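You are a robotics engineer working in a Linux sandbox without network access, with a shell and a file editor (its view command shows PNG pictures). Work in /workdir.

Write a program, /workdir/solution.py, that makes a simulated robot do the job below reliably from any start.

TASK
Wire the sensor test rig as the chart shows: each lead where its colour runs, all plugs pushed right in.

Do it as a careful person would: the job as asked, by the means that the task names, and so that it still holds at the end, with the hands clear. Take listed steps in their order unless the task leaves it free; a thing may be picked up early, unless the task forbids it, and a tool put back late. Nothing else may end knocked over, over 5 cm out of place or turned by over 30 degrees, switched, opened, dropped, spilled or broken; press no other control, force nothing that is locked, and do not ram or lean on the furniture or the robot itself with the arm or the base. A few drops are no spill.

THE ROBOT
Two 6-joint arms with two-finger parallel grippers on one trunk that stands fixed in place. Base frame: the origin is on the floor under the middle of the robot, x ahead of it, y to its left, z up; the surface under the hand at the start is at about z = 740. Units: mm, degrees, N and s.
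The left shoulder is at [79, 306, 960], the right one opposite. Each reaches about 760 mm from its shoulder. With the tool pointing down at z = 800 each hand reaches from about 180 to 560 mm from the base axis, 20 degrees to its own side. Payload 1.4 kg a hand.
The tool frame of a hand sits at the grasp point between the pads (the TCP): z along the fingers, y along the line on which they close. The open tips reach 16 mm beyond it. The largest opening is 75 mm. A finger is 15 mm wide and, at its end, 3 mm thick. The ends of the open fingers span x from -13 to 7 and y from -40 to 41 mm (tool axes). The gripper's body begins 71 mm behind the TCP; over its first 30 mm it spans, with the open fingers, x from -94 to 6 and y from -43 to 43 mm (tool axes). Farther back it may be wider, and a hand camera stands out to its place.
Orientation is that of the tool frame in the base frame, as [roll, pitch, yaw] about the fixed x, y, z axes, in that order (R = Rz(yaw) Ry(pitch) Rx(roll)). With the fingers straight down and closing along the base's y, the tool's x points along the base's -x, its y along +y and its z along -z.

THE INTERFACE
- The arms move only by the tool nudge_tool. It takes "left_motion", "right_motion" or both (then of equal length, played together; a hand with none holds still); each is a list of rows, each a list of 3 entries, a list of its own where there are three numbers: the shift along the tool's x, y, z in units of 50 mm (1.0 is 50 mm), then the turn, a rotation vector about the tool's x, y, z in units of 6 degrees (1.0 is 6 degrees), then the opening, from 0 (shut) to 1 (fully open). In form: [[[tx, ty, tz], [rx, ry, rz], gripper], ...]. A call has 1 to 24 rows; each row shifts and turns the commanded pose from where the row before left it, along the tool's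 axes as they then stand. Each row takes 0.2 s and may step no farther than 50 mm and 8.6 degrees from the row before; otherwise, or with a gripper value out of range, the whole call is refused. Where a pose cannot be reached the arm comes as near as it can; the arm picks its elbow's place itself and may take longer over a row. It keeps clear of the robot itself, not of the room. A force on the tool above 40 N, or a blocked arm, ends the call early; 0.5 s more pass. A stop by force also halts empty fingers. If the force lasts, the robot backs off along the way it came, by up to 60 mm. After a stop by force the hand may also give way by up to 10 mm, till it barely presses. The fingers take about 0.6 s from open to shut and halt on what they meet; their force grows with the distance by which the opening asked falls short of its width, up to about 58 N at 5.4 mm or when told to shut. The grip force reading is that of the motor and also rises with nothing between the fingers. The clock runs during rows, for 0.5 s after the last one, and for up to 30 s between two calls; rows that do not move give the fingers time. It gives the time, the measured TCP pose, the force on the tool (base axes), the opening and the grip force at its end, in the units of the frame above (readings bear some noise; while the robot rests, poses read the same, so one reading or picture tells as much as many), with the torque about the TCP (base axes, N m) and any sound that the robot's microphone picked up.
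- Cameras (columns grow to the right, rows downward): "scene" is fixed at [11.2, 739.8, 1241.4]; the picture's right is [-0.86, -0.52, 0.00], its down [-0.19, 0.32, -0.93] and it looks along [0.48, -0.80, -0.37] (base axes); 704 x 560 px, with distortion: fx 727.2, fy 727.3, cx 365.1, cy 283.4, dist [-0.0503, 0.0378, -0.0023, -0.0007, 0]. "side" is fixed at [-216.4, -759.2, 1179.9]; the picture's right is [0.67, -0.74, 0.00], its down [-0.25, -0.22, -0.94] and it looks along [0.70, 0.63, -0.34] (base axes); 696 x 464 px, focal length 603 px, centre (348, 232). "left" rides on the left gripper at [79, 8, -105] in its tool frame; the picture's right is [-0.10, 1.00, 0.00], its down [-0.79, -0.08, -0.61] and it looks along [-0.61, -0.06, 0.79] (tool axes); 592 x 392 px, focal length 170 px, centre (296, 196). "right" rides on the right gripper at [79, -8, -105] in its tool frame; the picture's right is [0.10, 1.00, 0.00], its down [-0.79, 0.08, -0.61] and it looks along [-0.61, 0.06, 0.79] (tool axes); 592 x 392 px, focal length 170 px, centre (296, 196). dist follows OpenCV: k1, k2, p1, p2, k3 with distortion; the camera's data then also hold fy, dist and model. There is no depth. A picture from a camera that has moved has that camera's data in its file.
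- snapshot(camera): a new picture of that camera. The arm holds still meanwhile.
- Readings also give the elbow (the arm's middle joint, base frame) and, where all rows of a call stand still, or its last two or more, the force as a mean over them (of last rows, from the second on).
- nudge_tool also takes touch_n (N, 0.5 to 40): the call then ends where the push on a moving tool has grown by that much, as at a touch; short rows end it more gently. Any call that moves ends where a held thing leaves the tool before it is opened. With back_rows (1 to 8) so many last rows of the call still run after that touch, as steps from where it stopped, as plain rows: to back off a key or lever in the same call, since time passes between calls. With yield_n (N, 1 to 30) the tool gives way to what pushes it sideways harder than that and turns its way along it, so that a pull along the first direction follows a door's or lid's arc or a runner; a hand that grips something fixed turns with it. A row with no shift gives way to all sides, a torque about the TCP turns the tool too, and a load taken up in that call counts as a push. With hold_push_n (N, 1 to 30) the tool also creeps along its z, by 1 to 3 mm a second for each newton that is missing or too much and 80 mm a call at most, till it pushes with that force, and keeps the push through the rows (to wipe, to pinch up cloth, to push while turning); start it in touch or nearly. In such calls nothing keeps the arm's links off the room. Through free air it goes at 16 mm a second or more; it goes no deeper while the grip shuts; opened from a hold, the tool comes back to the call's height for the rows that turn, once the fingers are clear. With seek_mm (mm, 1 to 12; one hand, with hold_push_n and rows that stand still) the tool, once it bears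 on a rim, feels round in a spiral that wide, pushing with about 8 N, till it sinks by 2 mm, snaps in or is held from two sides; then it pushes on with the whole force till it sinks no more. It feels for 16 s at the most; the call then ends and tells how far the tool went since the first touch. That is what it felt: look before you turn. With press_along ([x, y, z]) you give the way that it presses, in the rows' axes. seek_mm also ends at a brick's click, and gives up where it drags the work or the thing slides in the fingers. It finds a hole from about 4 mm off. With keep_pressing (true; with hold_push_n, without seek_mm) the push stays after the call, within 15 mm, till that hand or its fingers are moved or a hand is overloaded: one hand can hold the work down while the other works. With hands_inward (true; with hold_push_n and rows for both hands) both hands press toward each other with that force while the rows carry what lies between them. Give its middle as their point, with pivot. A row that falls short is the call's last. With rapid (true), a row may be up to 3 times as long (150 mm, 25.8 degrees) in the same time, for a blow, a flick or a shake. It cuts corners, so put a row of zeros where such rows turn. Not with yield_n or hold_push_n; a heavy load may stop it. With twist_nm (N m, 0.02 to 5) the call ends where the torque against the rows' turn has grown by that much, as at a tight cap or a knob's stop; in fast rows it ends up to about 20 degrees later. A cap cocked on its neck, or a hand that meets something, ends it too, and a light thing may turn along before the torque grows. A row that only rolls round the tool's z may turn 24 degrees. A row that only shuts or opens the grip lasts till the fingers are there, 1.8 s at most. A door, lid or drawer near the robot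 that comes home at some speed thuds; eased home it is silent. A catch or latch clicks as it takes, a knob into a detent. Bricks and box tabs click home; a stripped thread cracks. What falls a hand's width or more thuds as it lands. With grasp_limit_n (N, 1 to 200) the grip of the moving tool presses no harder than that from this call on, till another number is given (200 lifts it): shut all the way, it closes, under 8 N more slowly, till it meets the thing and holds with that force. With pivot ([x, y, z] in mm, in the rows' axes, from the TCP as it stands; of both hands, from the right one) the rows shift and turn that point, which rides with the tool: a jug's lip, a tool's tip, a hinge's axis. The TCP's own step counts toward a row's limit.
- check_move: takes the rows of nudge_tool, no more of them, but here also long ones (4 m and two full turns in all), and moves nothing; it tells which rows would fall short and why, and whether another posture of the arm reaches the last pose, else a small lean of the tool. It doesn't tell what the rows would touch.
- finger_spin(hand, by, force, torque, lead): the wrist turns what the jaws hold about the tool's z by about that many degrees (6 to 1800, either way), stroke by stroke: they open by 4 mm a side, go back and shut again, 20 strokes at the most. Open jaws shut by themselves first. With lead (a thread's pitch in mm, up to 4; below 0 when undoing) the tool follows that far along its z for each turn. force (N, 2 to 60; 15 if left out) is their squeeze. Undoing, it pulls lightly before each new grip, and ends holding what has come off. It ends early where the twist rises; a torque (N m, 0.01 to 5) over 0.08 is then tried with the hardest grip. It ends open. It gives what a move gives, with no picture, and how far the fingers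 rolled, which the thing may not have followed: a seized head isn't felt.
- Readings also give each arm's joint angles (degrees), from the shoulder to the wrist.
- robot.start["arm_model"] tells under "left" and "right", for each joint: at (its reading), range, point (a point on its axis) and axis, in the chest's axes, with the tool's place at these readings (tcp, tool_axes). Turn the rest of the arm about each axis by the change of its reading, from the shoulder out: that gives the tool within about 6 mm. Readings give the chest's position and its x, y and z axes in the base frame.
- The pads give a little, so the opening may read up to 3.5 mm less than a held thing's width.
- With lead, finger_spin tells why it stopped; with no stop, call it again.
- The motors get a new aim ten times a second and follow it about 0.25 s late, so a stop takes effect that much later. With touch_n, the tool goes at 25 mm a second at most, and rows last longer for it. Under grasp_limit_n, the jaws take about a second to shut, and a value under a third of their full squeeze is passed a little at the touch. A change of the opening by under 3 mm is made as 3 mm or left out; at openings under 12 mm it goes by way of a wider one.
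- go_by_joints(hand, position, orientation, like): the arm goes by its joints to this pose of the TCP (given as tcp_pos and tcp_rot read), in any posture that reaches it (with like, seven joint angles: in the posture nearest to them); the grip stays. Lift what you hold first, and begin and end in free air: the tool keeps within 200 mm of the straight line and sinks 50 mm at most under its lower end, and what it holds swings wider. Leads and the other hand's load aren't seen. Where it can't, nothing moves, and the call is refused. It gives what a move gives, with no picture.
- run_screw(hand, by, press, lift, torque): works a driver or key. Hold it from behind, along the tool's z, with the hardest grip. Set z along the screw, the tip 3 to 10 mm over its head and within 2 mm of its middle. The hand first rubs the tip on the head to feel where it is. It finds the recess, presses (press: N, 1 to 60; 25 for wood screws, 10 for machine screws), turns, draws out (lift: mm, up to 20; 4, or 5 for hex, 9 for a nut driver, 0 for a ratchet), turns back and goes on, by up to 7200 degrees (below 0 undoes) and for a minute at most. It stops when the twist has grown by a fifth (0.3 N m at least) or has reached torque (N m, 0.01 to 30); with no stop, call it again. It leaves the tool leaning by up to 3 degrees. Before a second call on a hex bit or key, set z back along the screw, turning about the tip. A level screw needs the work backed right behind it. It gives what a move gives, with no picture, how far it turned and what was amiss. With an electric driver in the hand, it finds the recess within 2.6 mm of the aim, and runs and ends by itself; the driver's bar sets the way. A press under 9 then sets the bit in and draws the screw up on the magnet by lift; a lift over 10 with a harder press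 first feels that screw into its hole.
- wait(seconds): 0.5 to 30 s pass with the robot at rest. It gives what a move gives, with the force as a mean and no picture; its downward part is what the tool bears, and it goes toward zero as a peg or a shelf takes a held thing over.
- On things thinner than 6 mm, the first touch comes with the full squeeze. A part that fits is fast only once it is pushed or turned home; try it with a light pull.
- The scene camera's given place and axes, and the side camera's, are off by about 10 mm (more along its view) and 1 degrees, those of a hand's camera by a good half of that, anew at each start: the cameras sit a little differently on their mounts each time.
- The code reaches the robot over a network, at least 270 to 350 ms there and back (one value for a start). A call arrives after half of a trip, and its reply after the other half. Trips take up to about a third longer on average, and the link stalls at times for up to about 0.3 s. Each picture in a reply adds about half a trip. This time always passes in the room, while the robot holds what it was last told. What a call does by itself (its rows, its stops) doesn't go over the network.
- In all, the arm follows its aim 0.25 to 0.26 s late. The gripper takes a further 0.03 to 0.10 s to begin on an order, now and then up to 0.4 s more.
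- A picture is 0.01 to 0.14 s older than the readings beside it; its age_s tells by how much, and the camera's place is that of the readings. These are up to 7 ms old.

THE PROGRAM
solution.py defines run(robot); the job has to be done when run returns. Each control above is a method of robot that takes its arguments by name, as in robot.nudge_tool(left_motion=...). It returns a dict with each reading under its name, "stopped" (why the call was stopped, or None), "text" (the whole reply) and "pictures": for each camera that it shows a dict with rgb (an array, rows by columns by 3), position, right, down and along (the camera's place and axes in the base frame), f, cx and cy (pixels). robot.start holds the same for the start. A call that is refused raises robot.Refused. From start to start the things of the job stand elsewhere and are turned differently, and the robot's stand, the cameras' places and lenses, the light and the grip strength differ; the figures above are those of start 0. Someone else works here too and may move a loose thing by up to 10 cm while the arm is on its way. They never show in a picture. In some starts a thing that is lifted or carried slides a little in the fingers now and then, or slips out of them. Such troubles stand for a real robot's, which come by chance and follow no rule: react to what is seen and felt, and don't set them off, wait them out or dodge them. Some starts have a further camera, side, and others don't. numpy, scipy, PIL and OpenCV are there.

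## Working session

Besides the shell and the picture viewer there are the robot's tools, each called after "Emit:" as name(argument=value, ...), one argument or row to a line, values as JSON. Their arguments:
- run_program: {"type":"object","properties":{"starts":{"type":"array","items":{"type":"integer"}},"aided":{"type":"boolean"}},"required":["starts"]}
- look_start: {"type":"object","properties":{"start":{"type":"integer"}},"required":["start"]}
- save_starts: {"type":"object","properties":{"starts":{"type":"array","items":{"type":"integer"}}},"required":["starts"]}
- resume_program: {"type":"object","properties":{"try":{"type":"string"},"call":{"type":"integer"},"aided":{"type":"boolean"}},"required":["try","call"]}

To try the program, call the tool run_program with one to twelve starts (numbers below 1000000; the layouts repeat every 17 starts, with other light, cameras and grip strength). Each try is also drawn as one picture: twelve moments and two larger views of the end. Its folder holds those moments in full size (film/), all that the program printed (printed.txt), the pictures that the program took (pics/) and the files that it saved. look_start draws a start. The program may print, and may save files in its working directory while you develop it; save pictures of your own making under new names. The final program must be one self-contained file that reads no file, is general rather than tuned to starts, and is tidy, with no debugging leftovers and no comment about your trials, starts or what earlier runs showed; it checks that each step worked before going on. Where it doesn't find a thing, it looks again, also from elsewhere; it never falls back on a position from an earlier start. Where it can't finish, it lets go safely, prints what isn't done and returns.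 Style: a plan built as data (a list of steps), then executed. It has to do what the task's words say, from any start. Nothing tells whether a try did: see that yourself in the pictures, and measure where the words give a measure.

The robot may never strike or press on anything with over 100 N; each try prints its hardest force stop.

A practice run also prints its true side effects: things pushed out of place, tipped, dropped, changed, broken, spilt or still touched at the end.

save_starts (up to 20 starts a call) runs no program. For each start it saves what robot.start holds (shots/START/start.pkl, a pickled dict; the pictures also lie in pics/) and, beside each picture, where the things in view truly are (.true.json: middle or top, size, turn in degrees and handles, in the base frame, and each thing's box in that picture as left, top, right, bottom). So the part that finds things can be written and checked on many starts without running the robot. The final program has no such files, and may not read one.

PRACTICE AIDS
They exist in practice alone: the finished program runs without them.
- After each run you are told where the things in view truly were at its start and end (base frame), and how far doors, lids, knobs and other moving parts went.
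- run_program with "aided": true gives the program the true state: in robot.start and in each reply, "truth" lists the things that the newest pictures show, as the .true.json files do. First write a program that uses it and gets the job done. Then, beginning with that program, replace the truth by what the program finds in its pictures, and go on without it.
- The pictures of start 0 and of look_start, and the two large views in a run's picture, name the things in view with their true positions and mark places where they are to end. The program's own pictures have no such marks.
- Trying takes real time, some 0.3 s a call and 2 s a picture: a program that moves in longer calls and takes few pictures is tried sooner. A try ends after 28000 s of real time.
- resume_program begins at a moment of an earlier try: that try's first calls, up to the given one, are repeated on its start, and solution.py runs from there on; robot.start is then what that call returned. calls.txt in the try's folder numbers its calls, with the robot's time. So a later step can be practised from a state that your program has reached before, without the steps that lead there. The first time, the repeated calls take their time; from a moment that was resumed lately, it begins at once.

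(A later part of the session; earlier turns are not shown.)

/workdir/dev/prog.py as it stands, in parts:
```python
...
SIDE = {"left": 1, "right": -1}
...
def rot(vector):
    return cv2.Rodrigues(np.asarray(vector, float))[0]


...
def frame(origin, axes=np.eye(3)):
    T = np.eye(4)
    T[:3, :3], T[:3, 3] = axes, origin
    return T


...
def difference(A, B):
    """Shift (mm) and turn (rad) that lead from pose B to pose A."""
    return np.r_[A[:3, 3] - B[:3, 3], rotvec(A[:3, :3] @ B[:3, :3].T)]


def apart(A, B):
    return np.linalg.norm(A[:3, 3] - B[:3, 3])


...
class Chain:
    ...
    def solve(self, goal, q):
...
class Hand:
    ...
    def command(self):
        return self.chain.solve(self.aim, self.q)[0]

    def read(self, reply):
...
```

View /workdir/runs/008_start2/film.png

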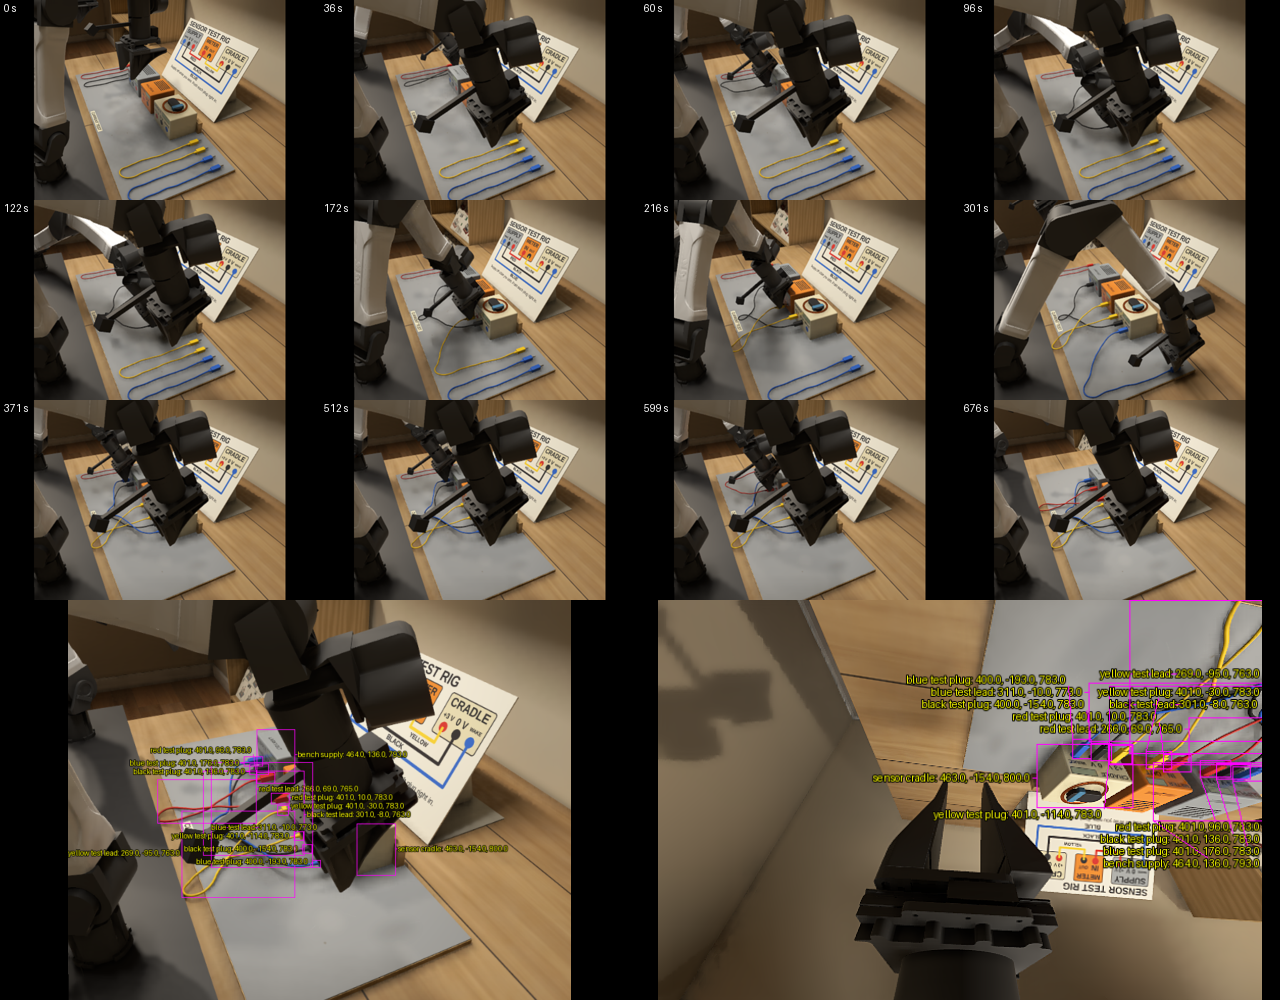

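```bash
cd /workdir/runs && sed -n '/^#215 FIND/,/^#251 SPOT/p' 008_start2/notes.txt | cut -c1-230; python3 - <<'E'
import pickle
L=pickle.load(open('008_start2/log.pkl','rb'))
print(L[243][2]['text'][:1500])
E
```

```text
#215 FIND blue [('[-103.2 11.1 6.5]', 38)] true [('[-61.0 -185.0 32.0]', 90.0, 90), ('[-102.0 12.0 7.0]', 125.0, 86)]
#215 CHOOSE left (31.0, 0, True) cpu 0.0
#216   go right 1 [-176.9 12.2 160.2] err [-3.1 1.3 0.2] 0.6 F [3.1 4.5 0.5] w 29.0 
#218   go left 1 [-111.0 7.1 38.1] err [2.5 4.1 -9.5] 1.4 F [-3.9 7.7 1.3] w 28.9 
#219 look left  0.73 43 [2.0 0.7 0.8] [-0.5 0.0 0.1] 
#220   go left 1 [-115.2 10.3 26.3] err [-4.1 3.7 -4.5] 0.9 F [3.1 -4.1 -1.3] w 28.9 
#221   go left 1 [-109.9 5.3 30.5] err [1.2 -1.3 -0.3] 0.4 F [-2.3 2.2 -1.3] w 28.9 
#222   go left 1 [-110.9 6.7 22.0] err [0.3 0.1 3.2] 0.3 F [0.0 -1.5 1.9] w 28.9 
#223   go left 1 [-110.6 6.3 18.7] err [0.5 -0.3 1.9] 0.3 F [-4.7 4.4 2.2] w 28.9 
#224   go left 1 [-110.6 6.3 18.2] err [0.5 -0.3 1.4] 0.1 F [-2.5 2.2 2.2] w 28.9 
#225   go left 1 [-110.6 6.6 17.5] err [0.5 -0.0 0.7] 0.0 F [0.2 -2.7 4.5] w 28.9 
#227   go left 1 [-111.9 8.3 50.5] err [-0.8 1.7 -11.3] 0.8 F [2.5 -2.9 -3.9] w 12.0 
#228 look left  0.72 74 [0.2 0.3 -0.2] [0.1 0.1 0.0] nose None true-held [-2.0 -0.1 -0.6] yaw 126.0 tilt 87
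#228 PICKED [-8.6 0.0 10.7]
#229   go left 2 [-108.5 181.4 87.4] err [0.2 -3.3 3.2] 0.9 F [3.0 -3.4 -1.1] w 12.0 
#230 look left  0.84 107 [-0.8 0.5 -0.3] [0.1 -0.1 -0.1] nose None true-held [-2.7 0.2 0.4] yaw 90.0 tilt 87
#231   go left 1 [-96.6 186.6 44.0] err [-1.0 1.9 1.8] 0.2 F [0.0 -1.8 3.1] w 12.0 
#232 look left  0.81 93 [-0.1 0.1 -0.4] [0.0 0.0 -0.0] nose None true-held [-2.2 0.3 1.2] yaw 91.0 tilt 86
#233   go left 1 [-92.3 185.1 41.3] err [0.9 0.5 -0.9] 0.3 F [-4.7 0.6 1.4] w 12.0 
#234   go left 1 [-90.8 184.8 42.6] err [0.8 0.2 0.5] 0.2 F [-2.5 1.8 -0.4] w 12.0 
#235   go left 1 [-86.8 183.2 43.4] err [0.8 -1.5 1.2] 0.2 F [-3.9 1.1 0.2] w 12.0 
#236   press 1 tip [4.4 -0.4 0.4] [0.1 -0.1 0.3] F [-4.0 1.0 1.5] w 12.0 
#237   press 4 tip [7.9 0.6 1.3] [-0.1 -0.0 -0.1] F [-8.3 -0.8 1.4] w 12.0 
#238   press 6 tip [10.9 0.3 1.3] [-0.1 -0.2 -0.1] F [-8.5 0.5 0.3] w 12.0 
#239 look left  0.78 89 [-1.1 -0.3 -0.1] [0.0 0.1 -0.1] nose None true-held [-2.1 0.3 0.4] yaw 90.0 tilt 86
#239 ENTER ('supply', 'WAKE') in [9.8 -0.0 1.1] elbow 135
#240   press 10 tip [11.8 0.6 1.9] [0.0 -0.3 -0.1] F [-14.1 0.6 3.4] w 12.0 
#241   press 14 tip [13.9 0.9 1.8] [0.3 -0.1 -0.1] F [-21.1 1.2 5.6] w 12.0 
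#242   press 17 tip [15.6 1.5 2.2] [0.3 0.0 0.0] F [-23.4 2.2 6.3] w 12.0 
   #243 nudge_tool {} stopped: stopped in row 6 (left hand): the arm was blocked; the commanded pose is now the measured one | left joints allow a turn about the tool's z of: [150.0, -90.0] stops so far: 3 stopped in row 6 (left h
#243   press 20 tip [10.9 1.2 0.1] [0.3 1.2 -0.4] F [-0.4 -0.5 -1.5] w 12.0 
   #244 nudge_tool {} stopped: stopped in row 24 (left hand): the arm was blocked; the commanded pose is now the measured one | left joints allow a turn about the tool's z of: [150.0, -90.0] stops so far: 4 stopped in row 24 (left
#244   press 24 tip [10.4 0.6 0.3] [-0.8 -0.0 0.1] F [0.5 -0.1 -3.7] w 12.0 
   #245 nudge_tool {} stopped: stopped in row 24 (left hand): the arm was blocked; the commanded pose is now the measured one | left joints allow a turn about the tool's z of: [150.0, -90.0] stops so far: 5 stopped in row 24 (left
#245   press 28 tip [6.9 -1.3 0.5] [-2.3 -0.3 0.5] F [1.1 -0.1 -2.7] w 12.0 
#246 NOSNAP ('supply', 'WAKE')
#248   go left 1 [-82.8 182.3 42.0] err [11.8 -2.4 -0.2] 2.3 F [7.6 -2.2 -7.5] w 12.0 BIG
#249   go left 1 [-108.1 188.5 85.8] err [-6.5 3.9 1.6] 1.2 F [-0.1 1.2 -3.0] w 12.0 
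#250   go left 2 [-134.2 57.9 142.1] err [0.8 2.9 2.1] 0.9 F [-1.4 2.8 -1.7] w 12.0 
#251 look left  0.80 104 [0.1 -0.2 -0.7] [0.1 -0.0 0.1] nose None true-held [-2.8 -0.0 1.3] yaw 91.0 tilt 68
#251 SPOT ('[-100.0 60.0 6.5]', 0) cpu 0.7
clock: 370.6
left_tcp_pos: [386.4, 173.8, 795.0]
left_tcp_rot: [-178.6, 30.0, -177.8]
left_contact_force: [-0.4, -0.5, -1.5]
left_moment: [0.1, 0.1, 0.0]
left_gripper_width: 12.0
left_grip_force: 54.2
left_joint angles: [23.8, 17.9, 0.0, 133.0, 1.2, 101.4, 22.8]
left_elbow: [153.0, 259.1, 1211.0]
right_tcp_pos: [295.8, -431.6, 992.3]
right_tcp_rot: [-179.5, 26.2, 179.1]
right_contact_force: [-0.5, 0.0, -1.0]
right_moment: [0.02, 0.0, -0.01]
right_gripper_width: 29.0
right_grip_force: 0.2
right_joint angles: [-32.7, -13.4, 0.0, 114.4, 56.1, 77.0, -29.0]
right_elbow: [26.1, -277.9, 1216.9]
left joints allow a turn about the tool's z of: [150.0, -90.0]
chest position: [0.1, 0.0, 960.0]
chest axes: [[1.0, -0.0001, -0.0001], [0.0001, 1.0, 0.0], [0.0001, 0.0, 1.0]]
stops so far: 3
stopped in row 6 (left hand): the arm was blocked; the commanded pose is now the measured one
```

```bash
cd /workdir/runs && grep -E "SURVEY|mount|FIND|CHOOSE|SPOT|ENTER|HOME|NOSNAP|SEATED|TROUBLE|LOST|BIG|!!!|stopped" 008_start1/notes.txt | cut -c1-170
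```

```text
mount 0.73 [-2.3 -0.3 2.5 -0.4 0.1 0.2 -0.4]
mount 0.72 [-3.2 4.2 3.6 0.2 -0.3 -0.6 -0.5]
#12 SURVEY [455.9 -173.6 751.8 1.0] {'black': ['[12.0 255.8]', '[12.5 295.2]'], 'yellow': ['[16.0 -294.8]', '[17.5 -253.5]'], 'blue': ['[15.5 -334.2]', '[16.5 -374.5]'], 
#16 FIND black [('[12.0 255.2 6.5]', 0), ('[11.5 294.3 6.5]', 0)] true [('[19.1 294.1 6.0]', 91.0, 90), ('[18.5 254.1 6.0]', 91.0, 90)]
#16 CHOOSE left (31.0, 0, True) cpu 0.0
#36 ENTER ('supply', '0V') in [6.3 -0.1 0.7] elbow 98
#40 HOME ('supply', '0V')
#43 SEATED black ('supply', '0V') -3.0 q 0.33 clock 64.7
#45 FIND black [('[11.7 295.5 6.5]', 1)] true [('[19.1 294.1 6.0]', 91.0, 90), ('[-60.5 144.4 32.0]', 91.0, 90)]
#45 CHOOSE right (31.0, 0, True) cpu 0.0
#49 TROUBLE the black plug isn't where it was
#51   go right 1 [-5.7 287.4 62.2] err [-2.8 -3.3 -12.8] 1.7 F [-6.1 -6.4 -1.8] w 29.4 BIG
#55 FIND black [('[12.2 295.8 6.5]', 0)] true [('[19.1 294.1 6.0]', 91.0, 90), ('[-60.5 144.4 32.0]', 91.0, 90)]
#55 CHOOSE right (31.0, 0, True) cpu 0.1
#59 TROUBLE the black plug isn't where it was
#65 FIND black [('[11.8 296.0 6.5]', 0)] true [('[19.1 294.1 6.0]', 91.0, 90), ('[-60.5 144.4 32.0]', 91.0, 90)]
#65 CHOOSE right (31.0, 0, True) cpu 0.1
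#69 TROUBLE the black plug isn't where it was
#71   go right 1 [0.6 285.6 61.7] err [-2.0 -1.7 -13.3] 1.6 F [0.0 -0.6 -3.8] w 29.4 BIG
#75 FIND black [('[11.5 295.5 6.5]', 0)] true [('[19.1 294.1 6.0]', 91.0, 90), ('[-60.5 144.4 32.0]', 91.0, 90)]
#75 CHOOSE right (31.0, 0, True) cpu 0.1
#79 look right LOST 0.45 19 [-0.0 -0.0 0.0] [-0.0 0.0 0.0] 
#79 TROUBLE the black plug isn't where it was
#81   go right 1 [0.7 284.9 62.6] err [-1.4 -1.8 -12.4] 1.6 F [-0.6 0.0 -2.8] w 29.4 BIG
#85 FIND black [('[11.2 295.8 6.5]', 0)] true [('[19.1 294.1 6.0]', 91.0, 90), ('[-60.5 144.4 32.0]', 91.0, 90)]
#85 CHOOSE right (31.0, 0, True) cpu 0.1
#89 TROUBLE the black plug isn't where it was
#91   go right 1 [0.3 285.7 62.2] err [-1.8 -2.1 -12.8] 1.6 F [-0.3 -0.1 -2.1] w 29.4 BIG
#95 FIND black [('[11.8 295.5 6.5]', 0)] true [('[19.1 294.1 6.0]', 91.0, 90), ('[-60.5 144.4 32.0]', 91.0, 90)]
#95 CHOOSE right (31.0, 0, True) cpu 0.0
#99 TROUBLE the black plug isn't where it was
#101   go right 1 [-0.1 285.8 63.3] err [-3.9 -1.8 -11.7] 1.5 F [-3.9 -5.1 -3.6] w 29.4 BIG
#105 FIND black [('[11.8 295.8 6.5]', 0)] true [('[19.1 294.1 6.0]', 91.0, 90), ('[-60.5 144.4 32.0]', 91.0, 90)]
#105 CHOOSE right (31.0, 0, True) cpu 0.1
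#109 look right LOST 0.34 14 [-0.0 -0.0 0.0] [-0.0 0.0 0.0] 
#109 TROUBLE the black plug isn't where it was
#111   go right 1 [1.3 284.0 60.9] err [-3.4 -3.6 -14.1] 1.8 F [0.4 0.2 -2.6] w 29.4 BIG
#115 FIND black [('[11.8 295.8 6.5]', 1)] true [('[19.1 294.1 6.0]', 91.0, 90), ('[-60.5 144.4 32.0]', 91.0, 90)]
#115 CHOOSE right (31.0, 0, True) cpu 0.1
#119 TROUBLE the black plug isn't where it was
#121   go right 1 [1.0 286.1 62.1] err [-2.5 -2.7 -12.9] 1.6 F [3.0 4.9 -2.2] w 29.4 BIG
#123 FIND yellow [('[14.0 -254.5 6.5]', 1), ('[14.5 -294.5 6.5]', -1)] true [('[16.5 -256.0 6.0]', 91.0, 90), ('[16.9 -296.0 6.0]', 91.0, 90)]
#123 CHOOSE right (31.0, 0, True) cpu 0.0
#142 ENTER ('cradle', '+3V') in [6.2 0.2 0.4] elbow 142
   #144 nudge_tool {} stopped: stopped in row 8 (right hand): the arm was blocked; the commanded pose is now the measured one | right joints allow a turn about the tool's
   #145 nudge_tool {} stopped: stopped in row 24 (right hand): the arm was blocked; the commanded pose is now the measured one | right joints allow a turn about the tool'
   #146 nudge_tool {} stopped: stopped in row 24 (right hand): the arm was blocked; the commanded pose is now the measured one | right joints allow a turn about the tool'
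   #147 nudge_tool {} stopped: stopped in row 24 (right hand): the arm was blocked; the commanded pose is now the measured one | right joints allow a turn about the tool'
   #148 nudge_tool {} stopped: stopped in row 24 (right hand): the arm was blocked; the commanded pose is now the measured one | right joints allow a turn about the tool'
#149 NOSNAP ('cradle', '+3V')
#154 SPOT ('[-120.0 192.0 6.5]', 0) cpu 0.7
#162 FIND yellow [('[-109.7 192.5 6.5]', 38)] true [('[-108.6 192.3 9.0]', 120.0, 78), ('[-36.0 -232.1 7.0]', 34.0, 90)]
#162 CHOOSE right (31.0, 0, True) cpu 0.0
#174   go right 2 [-105.0 -91.2 87.3] err [3.6 11.6 4.2] 2.8 F [2.5 2.2 0.3] w 12.0 BIG
#188 ENTER ('cradle', '+3V') MISS [3.6 0.0 2.8] elbow 142
#198 ENTER ('cradle', '+3V') MISS [3.1 0.1 1.0] elbow 142
#210 ENTER ('cradle', '+3V') MISS [-0.1 0.2 -2.2] elbow 143
#222 ENTER ('cradle', '+3V') MISS [-0.2 0.2 -1.8] elbow 142
#233 ENTER ('cradle', '+3V') MISS [-0.2 0.5 -1.5] elbow 142
#238 SPOT ('[-120.0 192.0 6.5]', 0) cpu 1.0
#246 FIND yellow [('[-106.5 210.0 6.5]', 90)] true [('[-110.3 210.3 12.0]', 153.0, 66), ('[-36.0 -231.1 6.0]', 36.0, 90)]
#246 CHOOSE right (31.0, 0, True) cpu 0.0
#248 look right LOST 0.32 17 [0.0 -0.1 0.3] [-0.0 0.0 0.0] 
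#248 TROUBLE the yellow plug isn't where it was
#254 FIND yellow [('[-107.0 208.5 6.5]', 88)] true [('[-110.3 210.3 12.0]', 153.0, 66), ('[-36.0 -231.1 6.0]', 36.0, 90)]
#254 CHOOSE right (31.0, 0, True) cpu 0.0
#257   go right 3 [-94.4 187.4 40.2] err [13.0 -8.0 -7.5] 3.8 F [-5.6 -4.4 2.4] w 29.0 BIG
#258 look right LOST 0.34 22 [-0.0 -0.0 0.1] [-0.0 0.0 -0.0] 
#258 TROUBLE the yellow plug isn't where it was
#264 FIND yellow [('[-107.5 208.5 6.5]', 89)] true [('[-110.3 210.3 12.0]', 153.0, 66), ('[-36.0 -231.1 6.0]', 36.0, 90)]
#264 CHOOSE right (31.0, 0, True) cpu 0.0
#267   go right 3 [-94.9 189.1 39.9] err [12.8 -6.3 -7.7] 4.0 F [-5.1 -3.1 1.4] w 29.0 BIG
#268 look right LOST 0.23 15 [-0.0 -0.0 0.0] [-0.0 0.0 -0.0] 
#268 TROUBLE the yellow plug isn't where it was
#274 FIND yellow [('[-107.2 208.5 6.5]', 89)] true [('[-110.3 210.3 12.0]', 153.0, 66), ('[-36.0 -231.1 6.0]', 36.0, 90)]
#274 CHOOSE right (31.0, 0, True) cpu 0.0
#277   go right 3 [-97.1 188.7 39.4] err [10.4 -6.7 -8.3] 3.9 F [-4.5 -2.5 0.9] w 29.0 BIG
#278 look right LOST 0.16 11 [-0.0 -0.0 0.0] [-0.0 0.0 -0.0] 
#278 TROUBLE the yellow plug isn't where it was
#284 FIND yellow [('[-107.2 209.0 6.5]', 88)] true [('[-110.3 210.3 12.0]', 153.0, 66), ('[-36.0 -231.1 6.0]', 36.0, 90)]
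#284 CHOOSE right (31.0, 0, True) cpu 0.0
#287   go right 3 [-94.6 188.8 40.1] err [13.1 -7.1 -7.6] 3.8 F [-4.8 -3.3 2.5] w 29.0 BIG
#288 look right LOST 0.15 10 [-0.0 -0.0 0.0] [-0.0 0.0 -0.0] 
#288 TROUBLE the yellow plug isn't where it was
#293   go left 1 [-149.9 215.6 74.7] err [2.4 6.6 -10.3] 1.9 F [-3.9 4.4 0.2] w 28.8 BIG
#294 FIND yellow [('[-107.5 209.0 6.5]', 90)] true [('[-110.3 210.3 12.0]', 153.0, 66), ('[-36.0 -231.1 6.0]', 36.0, 90)]
#294 CHOOSE right (31.0, 0, True) cpu 0.0
#297   go right 3 [-92.4 186.6 40.1] err [15.1 -9.2 -7.5] 3.6 F [-3.9 -1.7 1.8] w 29.0 BIG
#298 look right LOST 0.15 10 [-0.0 -0.0 0.0] [-0.0 0.0 -0.0] 
#298 TROUBLE the yellow plug isn't where it was
#304 FIND yellow [('[-107.0 208.8 6.5]', 88)] true [('[-110.3 210.3 12.0]', 153.0, 66), ('[-36.0 -231.1 6.0]', 36.0, 90)]
#304 CHOOSE right (31.0, 0, True) cpu 0.0
#307   go right 3 [-94.6 187.5 38.6] err [12.9 -8.1 -9.0] 3.9 F [-5.3 -4.3 0.7] w 29.0 BIG
#308 look right LOST 0.34 22 [-0.0 -0.0 0.0] [-0.0 0.0 -0.0] 
#308 TROUBLE the yellow plug isn't where it was
#313   go left 1 [-148.7 212.7 72.7] err [3.3 3.9 -12.3] 2.0 F [-1.8 2.8 0.0] w 28.8 BIG
#314 FIND yellow [('[-107.5 209.0 6.5]', 88)] true [('[-109.3 210.3 11.0]', 153.0, 67), ('[-36.0 -231.1 6.0]', 36.0, 90)]
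#314 CHOOSE right (31.0, 0, True) cpu 0.0
#317   go right 3 [-94.9 188.8 41.4] err [13.1 -7.1 -6.3] 3.8 F [-3.3 -2.3 2.4] w 29.0 BIG
#318 look right LOST 0.10 7 [-0.0 -0.0 0.0] [-0.0 0.0 -0.0] 
#318 TROUBLE the yellow plug isn't where it was
#323   go left 1 [-147.7 212.9 74.6] err [4.8 3.9 -10.4] 1.6 F [-3.6 5.3 0.4] w 28.8 BIG
#324 FIND yellow [('[-107.0 208.8 6.5]', 88)] true [('[-109.3 210.3 11.0]', 153.0, 67), ('[-36.0 -231.1 6.0]', 36.0, 90)]
#324 CHOOSE right (31.0, 0, True) cpu 0.0
#327   go right 3 [-93.3 186.1 38.7] err [14.1 -9.6 -9.0] 3.8 F [-7.1 -3.6 1.6] w 29.0 BIG
#328 look right LOST 0.13 9 [-0.0 -0.0 0.0] [-0.0 0.0 -0.0] 
#328 TROUBLE the yellow plug isn't where it was
#333   go left 1 [-148.2 213.4 73.8] err [3.8 4.7 -11.2] 2.2 F [-3.9 5.1 0.7] w 28.8 BIG
#334 FIND yellow [('[-107.0 209.0 6.5]', 88)] true [('[-109.3 210.3 11.0]', 153.0, 67), ('[-36.0 -231.1 6.0]', 36.0, 90)]
#334 CHOOSE right (31.0, 0, True) cpu 0.0
#337   go right 3 [-92.8 188.7 41.1] err [14.7 -7.2 -6.6] 3.7 F [-4.9 -4.9 1.4] w 29.0 BIG
#338 look right LOST 0.09 6 [-0.0 -0.0 0.0] [-0.0 0.0 -0.0] 
#338 TROUBLE the yellow plug isn't where it was
#344 FIND yellow [('[-107.2 208.8 6.5]', 87)] true [('[-109.3 210.3 11.0]', 153.0, 67), ('[-36.0 -231.1 6.0]', 36.0, 90)]
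#344 CHOOSE right (31.0, 0, True) cpu 0.1
#347   go right 3 [-95.7 188.5 40.1] err [12.2 -7.1 -7.5] 3.9 F [-4.1 -2.2 0.8] w 29.0 BIG
#348 look right LOST 0.24 15 [-0.0 -0.0 0.0] [-0.0 0.0 -0.0] 
#348 TROUBLE the yellow plug isn't where it was
#353   go left 1 [-148.6 215.8 74.1] err [3.7 7.1 -10.9] 2.2 F [-4.3 7.5 0.3] w 28.8 BIG
#354 FIND yellow [('[-108.0 209.0 6.5]', 90)] true [('[-109.3 210.3 11.0]', 153.0, 67), ('[-36.0 -231.1 6.0]', 36.0, 90)]
#354 CHOOSE right (31.0, 0, True) cpu 0.0
#357   go right 3 [-94.2 190.5 40.1] err [13.8 -5.4 -7.6] 4.0 F [-6.8 -3.9 0.7] w 29.0 BIG
#358 look right LOST 0.18 11 [-0.0 -0.0 0.0] [-0.0 0.0 -0.0] 
#358 TROUBLE the yellow plug isn't where it was
#363   go left 1 [-148.5 215.9 74.6] err [4.5 6.9 -10.4] 1.9 F [0.2 -0.2 0.4] w 28.8 BIG
#364 FIND yellow [('[-107.0 209.2 6.5]', 88)] true [('[-109.3 211.3 11.0]', 153.0, 67), ('[-36.0 -231.1 6.0]', 36.0, 90)]
#364 CHOOSE right (31.0, 0, True) cpu 0.0
#367   go right 3 [-95.1 187.9 38.1] err [12.4 -8.2 -9.5] 4.0 F [-5.2 -3.6 0.9] w 29.0 BIG
#368 look right LOST 0.14 9 [-0.0 -0.0 0.0] [-0.0 0.0 -0.0] 
#368 TROUBLE the yellow plug isn't where it was
#373   go left 1 [-150.7 214.1 72.0] err [1.3 4.8 -13.0] 1.9 F [-3.5 7.4 0.2] w 28.8 BIG
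#374 FIND yellow [('[-107.5 209.5 6.5]', 88)] true [('[-109.3 211.3 11.0]', 153.0, 68), ('[-36.0 -232.1 6.0]', 36.0, 90)]
#374 CHOOSE right (31.0, 0, True) cpu 0.0
#377   go right 3 [-95.8 188.0 41.3] err [12.2 -8.4 -6.4] 4.1 F [-3.9 -3.5 1.4] w 29.0 BIG
#378 look right LOST 0.16 11 [-0.0 -0.0 0.0] [-0.0 0.0 -0.0] 
#378 TROUBLE the yellow plug isn't where it was
#381   go right 3 [-18.3 -318.1 93.8] err [11.2 16.2 8.8] 4.4 F [-7.8 3.1 -0.2] w 29.0 BIG
#382 FIND blue [('[14.0 -335.0 6.5]', 0), ('[14.8 -374.5 6.5]', 0)] true [('[17.2 -336.0 6.0]', 91.0, 90), ('[16.5 -376.0 6.0]', 91.0, 90)]
#382 CHOOSE right (31.0, 0, True) cpu 0.0
#384 look right LOST 0.45 15 [-0.0 0.2 -0.1] [-0.0 -0.0 0.1] 
#384 TROUBLE the blue plug isn't where it was
#388 FIND blue [('[13.5 -335.2 6.5]', 0), ('[14.0 -374.5 6.5]', 0)] true [('[17.2 -336.0 6.0]', 91.0, 90), ('[16.5 -376.0 6.0]', 91.0, 90)]
#388 CHOOSE right (31.0, 0, True) cpu 0.0
#407 ENTER ('cradle', 'WAKE') in [7.2 -0.0 0.7] elbow 141
   #409 nudge_tool {} stopped: stopped in row 8 (right hand): the arm was blocked; the commanded pose is now the measured one | right joints allow a turn about the tool's
#410 HOME ('cradle', 'WAKE')
#413 SEATED blue ('cradle', 'WAKE') -3.000000000000007 q 0.85 clock 752.7
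#415 FIND blue [('[13.8 -374.8 6.5]', 0)] true [('[-61.2 -184.6 32.0]', 90.0, 91), ('[16.5 -376.0 6.0]', 91.0, 90)]
#415 CHOOSE right (31.0, 0, True) cpu 0.0
#436 ENTER ('supply', 'WAKE') in [8.2 -0.4 1.3] elbow 102
#440 HOME ('supply', 'WAKE')
#443 SEATED blue ('supply', 'WAKE') -3.0 q 0.72 clock 799.1
#446   go left 1 [-32.4 343.4 74.0] err [0.1 8.2 -11.0] 1.6 F [-4.6 3.3 0.5] w 28.8 BIG
#447 FIND red [('[12.5 335.0 6.5]', 0), ('[12.5 374.5 6.5]', 0)] true [('[19.5 374.1 6.0]', 91.0, 90), ('[18.8 334.1 6.0]', 91.0, 90)]
#447 CHOOSE left (31.0, 0, True) cpu 0.0
#469 ENTER ('supply', '+3V') in [7.1 -0.1 1.0] elbow 85
#473 HOME ('supply', '+3V')
#475   go left 1 [-71.1 112.0 76.7] err [4.8 5.9 -9.4] 1.7 F [-0.3 -0.2 -3.8] w 23.8 BIG
#476 SEATED red ('supply', '+3V') -3.0 q 0.63 clock 848.9
#478 FIND red [('[10.6 372.4 6.5]', 22)] true [('[17.5 373.1 6.0]', 112.0, 90), ('[-59.2 105.4 32.0]', 90.0, 89)]
#478 CHOOSE left (31.0, 0, True) cpu 0.0
#497 ENTER ('meter', 'IN') in [7.7 -0.1 0.3] elbow 48
#501 HOME ('meter', 'IN')
#503   go left 1 [-70.2 26.4 72.3] err [4.9 5.8 -15.1] 1.9 F [-0.5 0.7 -2.5] w 24.2 BIG
#504 SEATED red ('meter', 'IN') -2.0 q 0.57 clock 892.1
#505   go left 1 [-84.9 33.0 177.5] err [5.2 5.5 17.5] 2.3 F [-0.6 2.3 1.8] w 24.2 BIG
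```

```bash
cd /workdir/runs && for r in 008_start2 008_start1; do grep -E "press (10|14|17|20|24|28)|ENTER.* in |HOME|NOSNAP" $r/notes.txt | cut -c1-110; done
```

```text
#41 ENTER ('supply', '0V') in [5.1 -0.1 -0.4] elbow 131
#42   press 10 tip [6.8 0.1 0.5] [-0.2 -0.7 0.1] F [-12.7 3.2 -2.1] w 11.9 
#43   press 14 tip [9.7 0.5 1.2] [0.1 -0.6 0.4] F [-17.7 0.5 0.6] w 11.9 
#44   press 17 tip [14.6 0.9 1.7] [0.2 -1.0 0.5] F [-20.7 1.5 -0.7] w 11.9 snap
#45 HOME ('supply', '0V')
#86 ENTER ('cradle', '0V') in [6.8 0.2 -1.6] elbow 50
#87   press 10 tip [9.0 1.5 -2.3] [-0.1 -0.1 0.5] F [-11.9 5.1 -0.4] w 11.9 
#88   press 14 tip [13.1 2.1 -1.2] [0.1 -0.4 0.4] F [-16.4 2.9 -0.2] w 11.9 
#89   press 17 tip [18.9 3.2 -1.0] [0.2 -0.5 0.5] F [-21.0 7.9 -2.0] w 11.9 snap
#90 HOME ('cradle', '0V')
#115 ENTER ('cradle', '+3V') in [4.1 0.2 -0.6] elbow 131
#116   press 10 tip [7.8 -1.1 0.7] [-0.1 -0.3 -0.3] F [-7.2 -0.1 -1.8] w 11.8 
#117   press 14 tip [11.4 -2.4 1.3] [-0.2 -0.9 -0.4] F [-16.2 -1.0 -1.2] w 11.8 
#118   press 17 tip [11.5 0.9 -1.4] [-0.1 0.3 -0.0] F [1.0 1.4 -1.4] w 11.8 snap
#119 HOME ('cradle', '+3V')
#157 ENTER ('meter', 'OUT') in [6.5 -0.4 -0.9] elbow 115
#158   press 10 tip [9.5 -2.3 -0.2] [-0.4 -0.3 -0.4] F [-10.4 -0.4 -0.2] w 11.9 
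#159   press 14 tip [12.1 -3.8 0.2] [-0.5 -0.5 -0.3] F [-17.2 -2.5 0.4] w 11.9 
#160   press 17 tip [17.4 -4.4 1.0] [-0.3 -0.8 -0.5] F [-19.7 -3.4 -0.5] w 11.9 snap
#161 HOME ('meter', 'OUT')
#189 ENTER ('cradle', 'WAKE') in [7.3 -0.2 1.0] elbow 141
#190   press 10 tip [10.1 -1.5 1.6] [-0.1 -0.5 -0.1] F [-12.8 0.1 3.2] w 11.9 
#191   press 14 tip [11.9 0.4 0.6] [0.2 -0.2 0.2] F [0.9 0.9 -2.0] w 11.9 snap
#192 HOME ('cradle', 'WAKE')
#239 ENTER ('supply', 'WAKE') in [9.8 -0.0 1.1] elbow 135
#240   press 10 tip [11.8 0.6 1.9] [0.0 -0.3 -0.1] F [-14.1 0.6 3.4] w 12.0 
#241   press 14 tip [13.9 0.9 1.8] [0.3 -0.1 -0.1] F [-21.1 1.2 5.6] w 12.0 
#242   press 17 tip [15.6 1.5 2.2] [0.3 0.0 0.0] F [-23.4 2.2 6.3] w 12.0 
#243   press 20 tip [10.9 1.2 0.1] [0.3 1.2 -0.4] F [-0.4 -0.5 -1.5] w 12.0 
#244   press 24 tip [10.4 0.6 0.3] [-0.8 -0.0 0.1] F [0.5 -0.1 -3.7] w 12.0 
#245   press 28 tip [6.9 -1.3 0.5] [-2.3 -0.3 0.5] F [1.1 -0.1 -2.7] w 12.0 
#246 NOSNAP ('supply', 'WAKE')
#283 ENTER ('supply', 'WAKE') in [7.0 0.1 -0.6] elbow 135
#284   press 10 tip [9.3 0.5 0.3] [-0.3 -0.4 -0.1] F [-12.1 -0.1 -3.2] w 11.9 
#285   press 14 tip [14.6 3.4 0.7] [0.1 -0.6 0.3] F [-15.2 2.1 -2.2] w 11.9 
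#286   press 17 tip [10.1 3.9 -1.3] [0.9 1.6 -0.4] F [-0.3 0.1 0.2] w 11.9 
#287   press 20 tip [9.3 3.8 -1.9] [0.2 0.9 0.2] F [-0.5 -0.4 -2.4] w 11.9 
#288   press 24 tip [5.6 3.8 -2.0] [-0.7 0.8 0.8] F [-1.9 0.1 0.6] w 11.9 
#289   press 28 tip [-1.6 4.5 -2.4] [-1.6 1.3 1.2] F [0.3 -1.1 -0.7] w 11.9 
#290 NOSNAP ('supply', 'WAKE')
#322 ENTER ('supply', 'WAKE') in [8.5 -0.4 0.1] elbow 135
#323   press 10 tip [11.3 0.1 0.6] [0.0 -0.0 -0.1] F [-15.3 0.9 1.1] w 12.0 
#324   press 14 tip [14.0 0.6 1.3] [0.2 -0.2 -0.2] F [-18.9 1.3 1.5] w 12.1 
#325   press 17 tip [18.5 0.8 1.6] [0.2 -0.6 -0.1] F [-21.9 0.7 0.5] w 12.1 snap
#326 HOME ('supply', 'WAKE')
#400 ENTER ('supply', '+3V') in [6.2 -2.1 0.4] elbow 125
#401   press 10 tip [8.4 -1.0 1.0] [-0.6 -0.4 -0.1] F [-12.1 -0.2 -0.3] w 11.9 
#402   press 14 tip [11.2 -1.3 1.8] [-0.6 -0.6 -0.1] F [-16.4 0.5 -0.7] w 11.9 
#403   press 17 tip [16.9 -1.4 2.3] [-0.4 -1.1 0.2] F [-20.2 1.5 -2.0] w 11.9 snap
#404 HOME ('supply', '+3V')
#429 ENTER ('meter', 'IN') in [7.2 -0.4 1.3] elbow 105
#430   press 10 tip [10.6 0.7 2.0] [0.3 -0.4 -0.0] F [-9.9 -3.3 2.2] w 12.0 
#431   press 14 tip [16.4 1.7 2.6] [-0.2 -0.8 0.3] F [-18.4 2.3 1.7] w 12.0 snap
#432 HOME ('meter', 'IN')
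#36 ENTER ('supply', '0V') in [6.3 -0.1 0.7] elbow 98
#37   press 10 tip [8.7 1.1 1.2] [-0.1 -0.1 0.1] F [-14.3 4.4 0.1] w 11.8 
#38   press 14 tip [11.7 1.7 1.8] [0.0 -0.4 0.4] F [-17.1 2.6 0.8] w 11.8 
#39   press 17 tip [17.3 2.6 2.1] [0.4 -0.5 0.8] F [-20.8 4.6 1.3] w 11.8 snap
#40 HOME ('supply', '0V')
#142 ENTER ('cradle', '+3V') in [6.2 0.2 0.4] elbow 142
#143   press 10 tip [9.7 0.5 0.7] [0.4 -0.6 0.1] F [-10.4 0.1 -0.4] w 11.8 
#144   press 14 tip [6.6 0.5 -0.6] [0.4 0.7 -0.1] F [-0.9 0.1 -1.6] w 11.8 
#145   press 17 tip [3.9 -0.3 -0.8] [-0.1 0.6 -0.1] F [-0.2 1.4 -2.1] w 11.8 
#146   press 20 tip [-4.5 -1.1 -2.0] [-0.3 1.1 -0.1] F [-0.3 -0.6 -0.8] w 11.8 
#147   press 24 tip [-9.8 -0.8 12.2] [-0.2 -1.1 -0.1] F [-0.5 1.2 -0.1] w 11.8 
#148   press 28 tip [-9.0 -1.0 25.0] [-0.1 -3.9 -0.1] F [-0.9 0.6 0.0] w 11.8 
#149 NOSNAP ('cradle', '+3V')
#407 ENTER ('cradle', 'WAKE') in [7.2 -0.0 0.7] elbow 141
#408   press 10 tip [11.2 -1.4 1.6] [-0.4 -0.7 -0.0] F [-11.2 -0.2 1.4] w 11.8 
#409   press 14 tip [13.4 -1.9 0.2] [-0.1 -0.0 -0.2] F [0.9 -1.5 -4.1] w 11.8 snap
#410 HOME ('cradle', 'WAKE')
#436 ENTER ('supply', 'WAKE') in [8.2 -0.4 1.3] elbow 102
#437   press 10 tip [11.0 -0.8 1.3] [-0.1 -0.3 -0.1] F [-14.8 -4.4 2.2] w 11.8 
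#438   press 14 tip [13.7 -1.1 2.1] [-0.3 -0.5 -0.1] F [-19.4 -5.4 2.7] w 11.8 
#439   press 17 tip [18.5 -1.4 2.1] [-0.1 -0.8 -0.5] F [-20.8 -4.9 3.8] w 11.8 snap
#440 HOME ('supply', 'WAKE')
#469 ENTER ('supply', '+3V') in [7.1 -0.1 1.0] elbow 85
#470   press 10 tip [10.4 0.9 1.4] [0.1 -0.4 -0.0] F [-9.9 -1.3 1.8] w 11.8 
#471   press 14 tip [13.2 2.2 2.0] [0.4 -0.5 0.2] F [-17.7 3.9 1.7] w 11.8 
#472   press 17 tip [18.1 3.2 2.4] [0.4 -0.8 0.5] F [-20.0 2.9 2.6] w 11.8 snap
#473 HOME ('supply', '+3V')
#497 ENTER ('meter', 'IN') in [7.7 -0.1 0.3] elbow 48
#498   press 10 tip [11.6 1.9 0.8] [0.5 -0.9 0.1] F [-13.8 1.7 1.0] w 12.2 
#499   press 14 tip [14.7 2.8 2.7] [0.5 -0.5 0.2] F [-13.9 -0.7 -1.3] w 12.2 
#500   press 17 tip [19.8 4.1 2.7] [0.3 -0.5 0.5] F [-18.7 0.2 1.6] w 12.2 snap
#501 HOME ('meter', 'IN')
```

```bash
cd /workdir/dev && cat > blk.py <<'E'
import pickle,sys,re
from prog import *
np.set_printoptions(suppress=True,precision=1,linewidth=200)
for run in sys.argv[1:]:
    L=pickle.load(open('../runs/%s/log.pkl'%run,'rb'))
    H={n:Hand(n,L[0][2]) for n in SIDE}
    for i,(name,kw,r) in enumerate(L):
        if name!='nudge_tool': continue
        k=[k for k in kw if 'motion' in k][0]; h=H[k.split('_')[0]]
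        before=h.read_pose;q0=h.q.copy();A=[]
        for sh,sp,g in kw[k]:
            h.aim=h.aim@frame(np.array(sh)*50,rot(np.radians(np.array(sp)*6)));A.append(h.aim)
        for e in H.values(): e.read(r)
        if r['stopped']:
            n=int(re.search(r'row (\d+)',r['stopped']).group(1)); a=A[n-1]
            print(i,'BLK row',n,'/',len(A),'lag vs before %.0f'%apart(a,before),'rot %.0f'%np.degrees(np.linalg.norm(difference(a,before)[3:])),difference(a,before)[:3],h.chain.solve(a,q0)[0]-q0,'dt %.1f'%(r['clock']-t), r.get('heard'))
            h.aim=h.read_pose
        elif apart(h.aim,h.read_pose)>70:
            print(i,'ok  rows',len(A),'lag %.0f'%apart(h.aim,h.read_pose),'rot %.0f'%np.degrees(np.linalg.norm(difference(h.aim,h.read_pose)[3:])),difference(h.aim,h.read_pose)[:3],h.command()-h.q,'F %.0f'%np.linalg.norm(h.force),'dt %.1f'%(r['clock']-t), r.get('heard'))
        t=r['clock']
E
python3 blk.py 008_start2 008_start1
```

```text
42 ok  rows 7 lag 83 rot 17 [ 68.8 -12.1  44.8] [ -1.5  -0.5  -3.4 -11.5   5.   -0.1] F 13 dt 2.8 None
43 ok  rows 7 lag 114 rot 23 [ 91.5 -14.2  65.9] [ -2.1  -1.   -4.4 -16.2   6.5  -0.3] F 18 dt 2.2 None
44 ok  rows 6 lag 135 rot 27 [106.  -14.1  82.3] [ -2.5  -1.2  -5.4 -18.8   7.4  -0.4] F 21 dt 2.1 snap
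87 ok  rows 7 lag 71 rot 13 [65.4  8.8 26.7] [-3.7 -0.6 -1.  -7.2  8.1 -0.5] F 13 dt 2.8 None
88 ok  rows 7 lag 98 rot 18 [88.2 13.4 41.2] [-4.9 -0.9 -1.7 -9.7 11.1 -0.4] F 17 dt 2.2 None
89 ok  rows 6 lag 118 rot 22 [104.3  17.2  52.7] [ -5.7  -0.9  -2.6 -11.5  13.2  -0.5] F 23 dt 2.1 snap
116 ok  rows 7 lag 78 rot 16 [61.9 10.4 46.5] [ -1.4  -1.1  -2.4 -11.3   5.6  -0.1] F 7 dt 2.7 None
117 ok  rows 7 lag 110 rot 22 [84.7 11.9 68.5] [ -2.1  -1.1  -4.2 -14.7   7.3  -0.1] F 16 dt 2.3 None
118 BLK row 6 / 6 lag vs before 137 rot 26 [105.   12.2  86.6] [ -3.   -0.7  -6.3 -17.4   8.4  -0.6] dt 2.5 snap
159 ok  rows 7 lag 95 rot 19 [76.2 15.1 54. ] [ -2.6  -0.6  -3.6 -12.5   7.2   0.5] F 17 dt 2.2 None
160 ok  rows 6 lag 115 rot 23 [89.8 16.6 69.1] [ -3.   -0.7  -4.6 -14.8   8.6   0.5] F 20 dt 2.0 snap
190 ok  rows 8 lag 82 rot 16 [66.4 11.4 46.5] [ -0.8   0.   -3.8 -11.5   2.4   0.3] F 13 dt 2.9 None
191 BLK row 8 / 8 lag vs before 118 rot 22 [93.7 13.  71.3] [ -1.3   0.3  -5.9 -16.1   3.6   0.2] dt 3.1 snap
240 ok  rows 8 lag 79 rot 15 [ 68.6 -11.   38.7] [ -1.4   0.5  -3.6 -11.9   2.6  -0.2] F 15 dt 3.0 None
241 ok  rows 7 lag 112 rot 22 [ 93.4 -13.6  60.5] [ -1.8   0.2  -4.5 -17.3   4.1   0. ] F 22 dt 2.2 None
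242 ok  rows 6 lag 136 rot 27 [110.4 -15.2  77.8] [ -1.9   0.1  -5.1 -21.6   5.1   0.1] F 24 dt 2.1 None
243 BLK row 6 / 6 lag vs before 160 rot 33 [126.3 -16.2  96.4] [ -2.2   0.   -5.9 -25.7   6.1   0.2] dt 2.6 None
244 BLK row 24 / 24 lag vs before 141 rot 30 [106.4 -12.1  91.6] [ -1.8  -3.5  -2.8 -22.5   6.3   1.1] dt 6.2 None
245 BLK row 24 / 24 lag vs before 143 rot 29 [102.6  -8.9  99. ] [ -1.7  -4.8  -3.4 -19.6   7.1   0.9] dt 6.1 None
284 ok  rows 7 lag 75 rot 14 [ 62.7 -10.3  39.6] [-1.1 -0.4 -3.7 -9.5  3.2 -0.1] F 13 dt 2.8 None
285 ok  rows 7 lag 106 rot 20 [ 85.  -15.6  61.5] [ -1.1  -0.9  -4.8 -14.    4.5   0.2] F 16 dt 2.2 None
286 BLK row 6 / 6 lag vs before 134 rot 25 [106.5 -18.1  79.6] [ -1.5  -0.5  -6.9 -16.9   5.3   0. ] dt 2.6 None
287 BLK row 24 / 24 lag vs before 142 rot 30 [108.8 -19.6  88.9] [ -1.2  -2.6  -3.8 -22.1   6.5   1.4] dt 6.2 None
288 BLK row 24 / 24 lag vs before 140 rot 29 [101.9 -16.5  94.4] [ -1.   -4.4  -3.5 -19.6   7.    1.2] dt 6.1 None
289 BLK row 24 / 24 lag vs before 141 rot 29 [ 97.7 -14.4 100.7] [ -0.6  -6.1  -3.1 -18.2   8.1   1.2] dt 6.2 None
323 ok  rows 8 lag 72 rot 14 [61.8 -9.4 35.9] [ -1.2   0.   -3.3 -10.2   2.5  -0.3] F 15 dt 3.0 None
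324 ok  rows 7 lag 105 rot 20 [ 87.2 -12.2  57.4] [ -1.6  -0.1  -4.5 -15.2   3.8  -0.1] F 19 dt 2.2 None
325 ok  rows 6 lag 127 rot 25 [102.  -13.8  75.2] [ -1.8  -0.5  -5.3 -18.5   4.7   0.2] F 22 dt 2.1 snap
402 ok  rows 7 lag 90 rot 18 [75.5 -8.3 48.5] [ -2.3  -0.5  -3.6 -12.1   6.6   0.4] F 16 dt 2.3 None
403 ok  rows 6 lag 111 rot 22 [90.4 -8.4 63.2] [ -2.9  -0.8  -4.4 -14.8   7.6   0.3] F 20 dt 2.0 snap
431 ok  rows 7 lag 81 rot 17 [71.5 -9.3 37.5] [ -2.9   0.1  -2.6 -12.    6.9   0.7] F 19 dt 2.2 snap
38 ok  rows 6 lag 92 rot 19 [80.9 -1.3 44.1] [ -3.7  -0.1  -2.8 -12.   10.2  -0.1] F 17 dt 2.0 None
39 ok  rows 5 lag 110 rot 23 [94.5  0.8 55.8] [ -4.3  -0.5  -2.8 -15.   11.8  -0.4] F 21 dt 1.8 snap
143 ok  rows 8 lag 89 rot 18 [72.8  1.2 51.9] [  0.2  -1.3  -3.1 -13.    1.8   0.2] F 10 dt 2.9 None
144 BLK row 8 / 8 lag vs before 129 rot 25 [102.7   2.3  78.8] [  0.2  -1.1  -5.6 -17.8   2.2   0.2] dt 2.9 None
145 BLK row 24 / 24 lag vs before 139 rot 28 [106.1   1.7  89.9] [  0.2  -3.   -3.8 -21.3   2.4  -0. ] dt 6.1 None
146 BLK row 24 / 24 lag vs before 142 rot 29 [104.    2.6  96.9] [ -0.1  -4.6  -3.3 -20.9   1.5   0.1] dt 6.1 None
147 BLK row 24 / 24 lag vs before 143 rot 30 [ 97.8   3.7 104.3] [ -0.1  -7.6  -1.9 -20.2   1.1   0.2] dt 6.2 None
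148 BLK row 24 / 24 lag vs before 141 rot 29 [ 98.4   3.8 101. ] [ -0.1  -5.6  -2.6 -21.1   1.    0.2] dt 6.1 None
408 ok  rows 8 lag 71 rot 13 [59.7 -5.5 38.1] [ 0.4 -0.5 -3.2 -9.5 -1.5 -0.2] F 11 dt 2.9 None
409 BLK row 8 / 8 lag vs before 110 rot 20 [91.1 -6.2 62. ] [  0.8  -0.1  -5.8 -14.   -2.2   0.1] dt 3.0 snap
438 ok  rows 7 lag 93 rot 19 [81.6 10.9 42.7] [ -3.6   0.3  -3.4 -13.1   7.5   0.4] F 20 dt 2.2 None
439 ok  rows 5 lag 111 rot 23 [95.5 10.8 55.6] [ -4.1   0.   -4.  -15.7   9.    0.3] F 22 dt 1.8 snap
471 ok  rows 7 lag 90 rot 19 [76.8 -4.3 46.8] [ -3.5  -1.   -2.3 -11.3   9.1   0.2] F 18 dt 2.2 None
472 ok  rows 5 lag 108 rot 22 [91.1 -2.1 57.6] [ -4.3  -1.1  -2.8 -13.5  10.8   0.1] F 20 dt 1.8 snap
499 ok  rows 7 lag 95 rot 18 [83.8  8.3 44.7] [ -4.7  -1.6  -1.  -10.3   9.4   0.1] F 14 dt 2.2 None
500 ok  rows 5 lag 112 rot 21 [98.  12.  53.2] [ -5.3  -1.5  -1.6 -12.2  11.7   0.2] F 19 dt 1.8 snap
```

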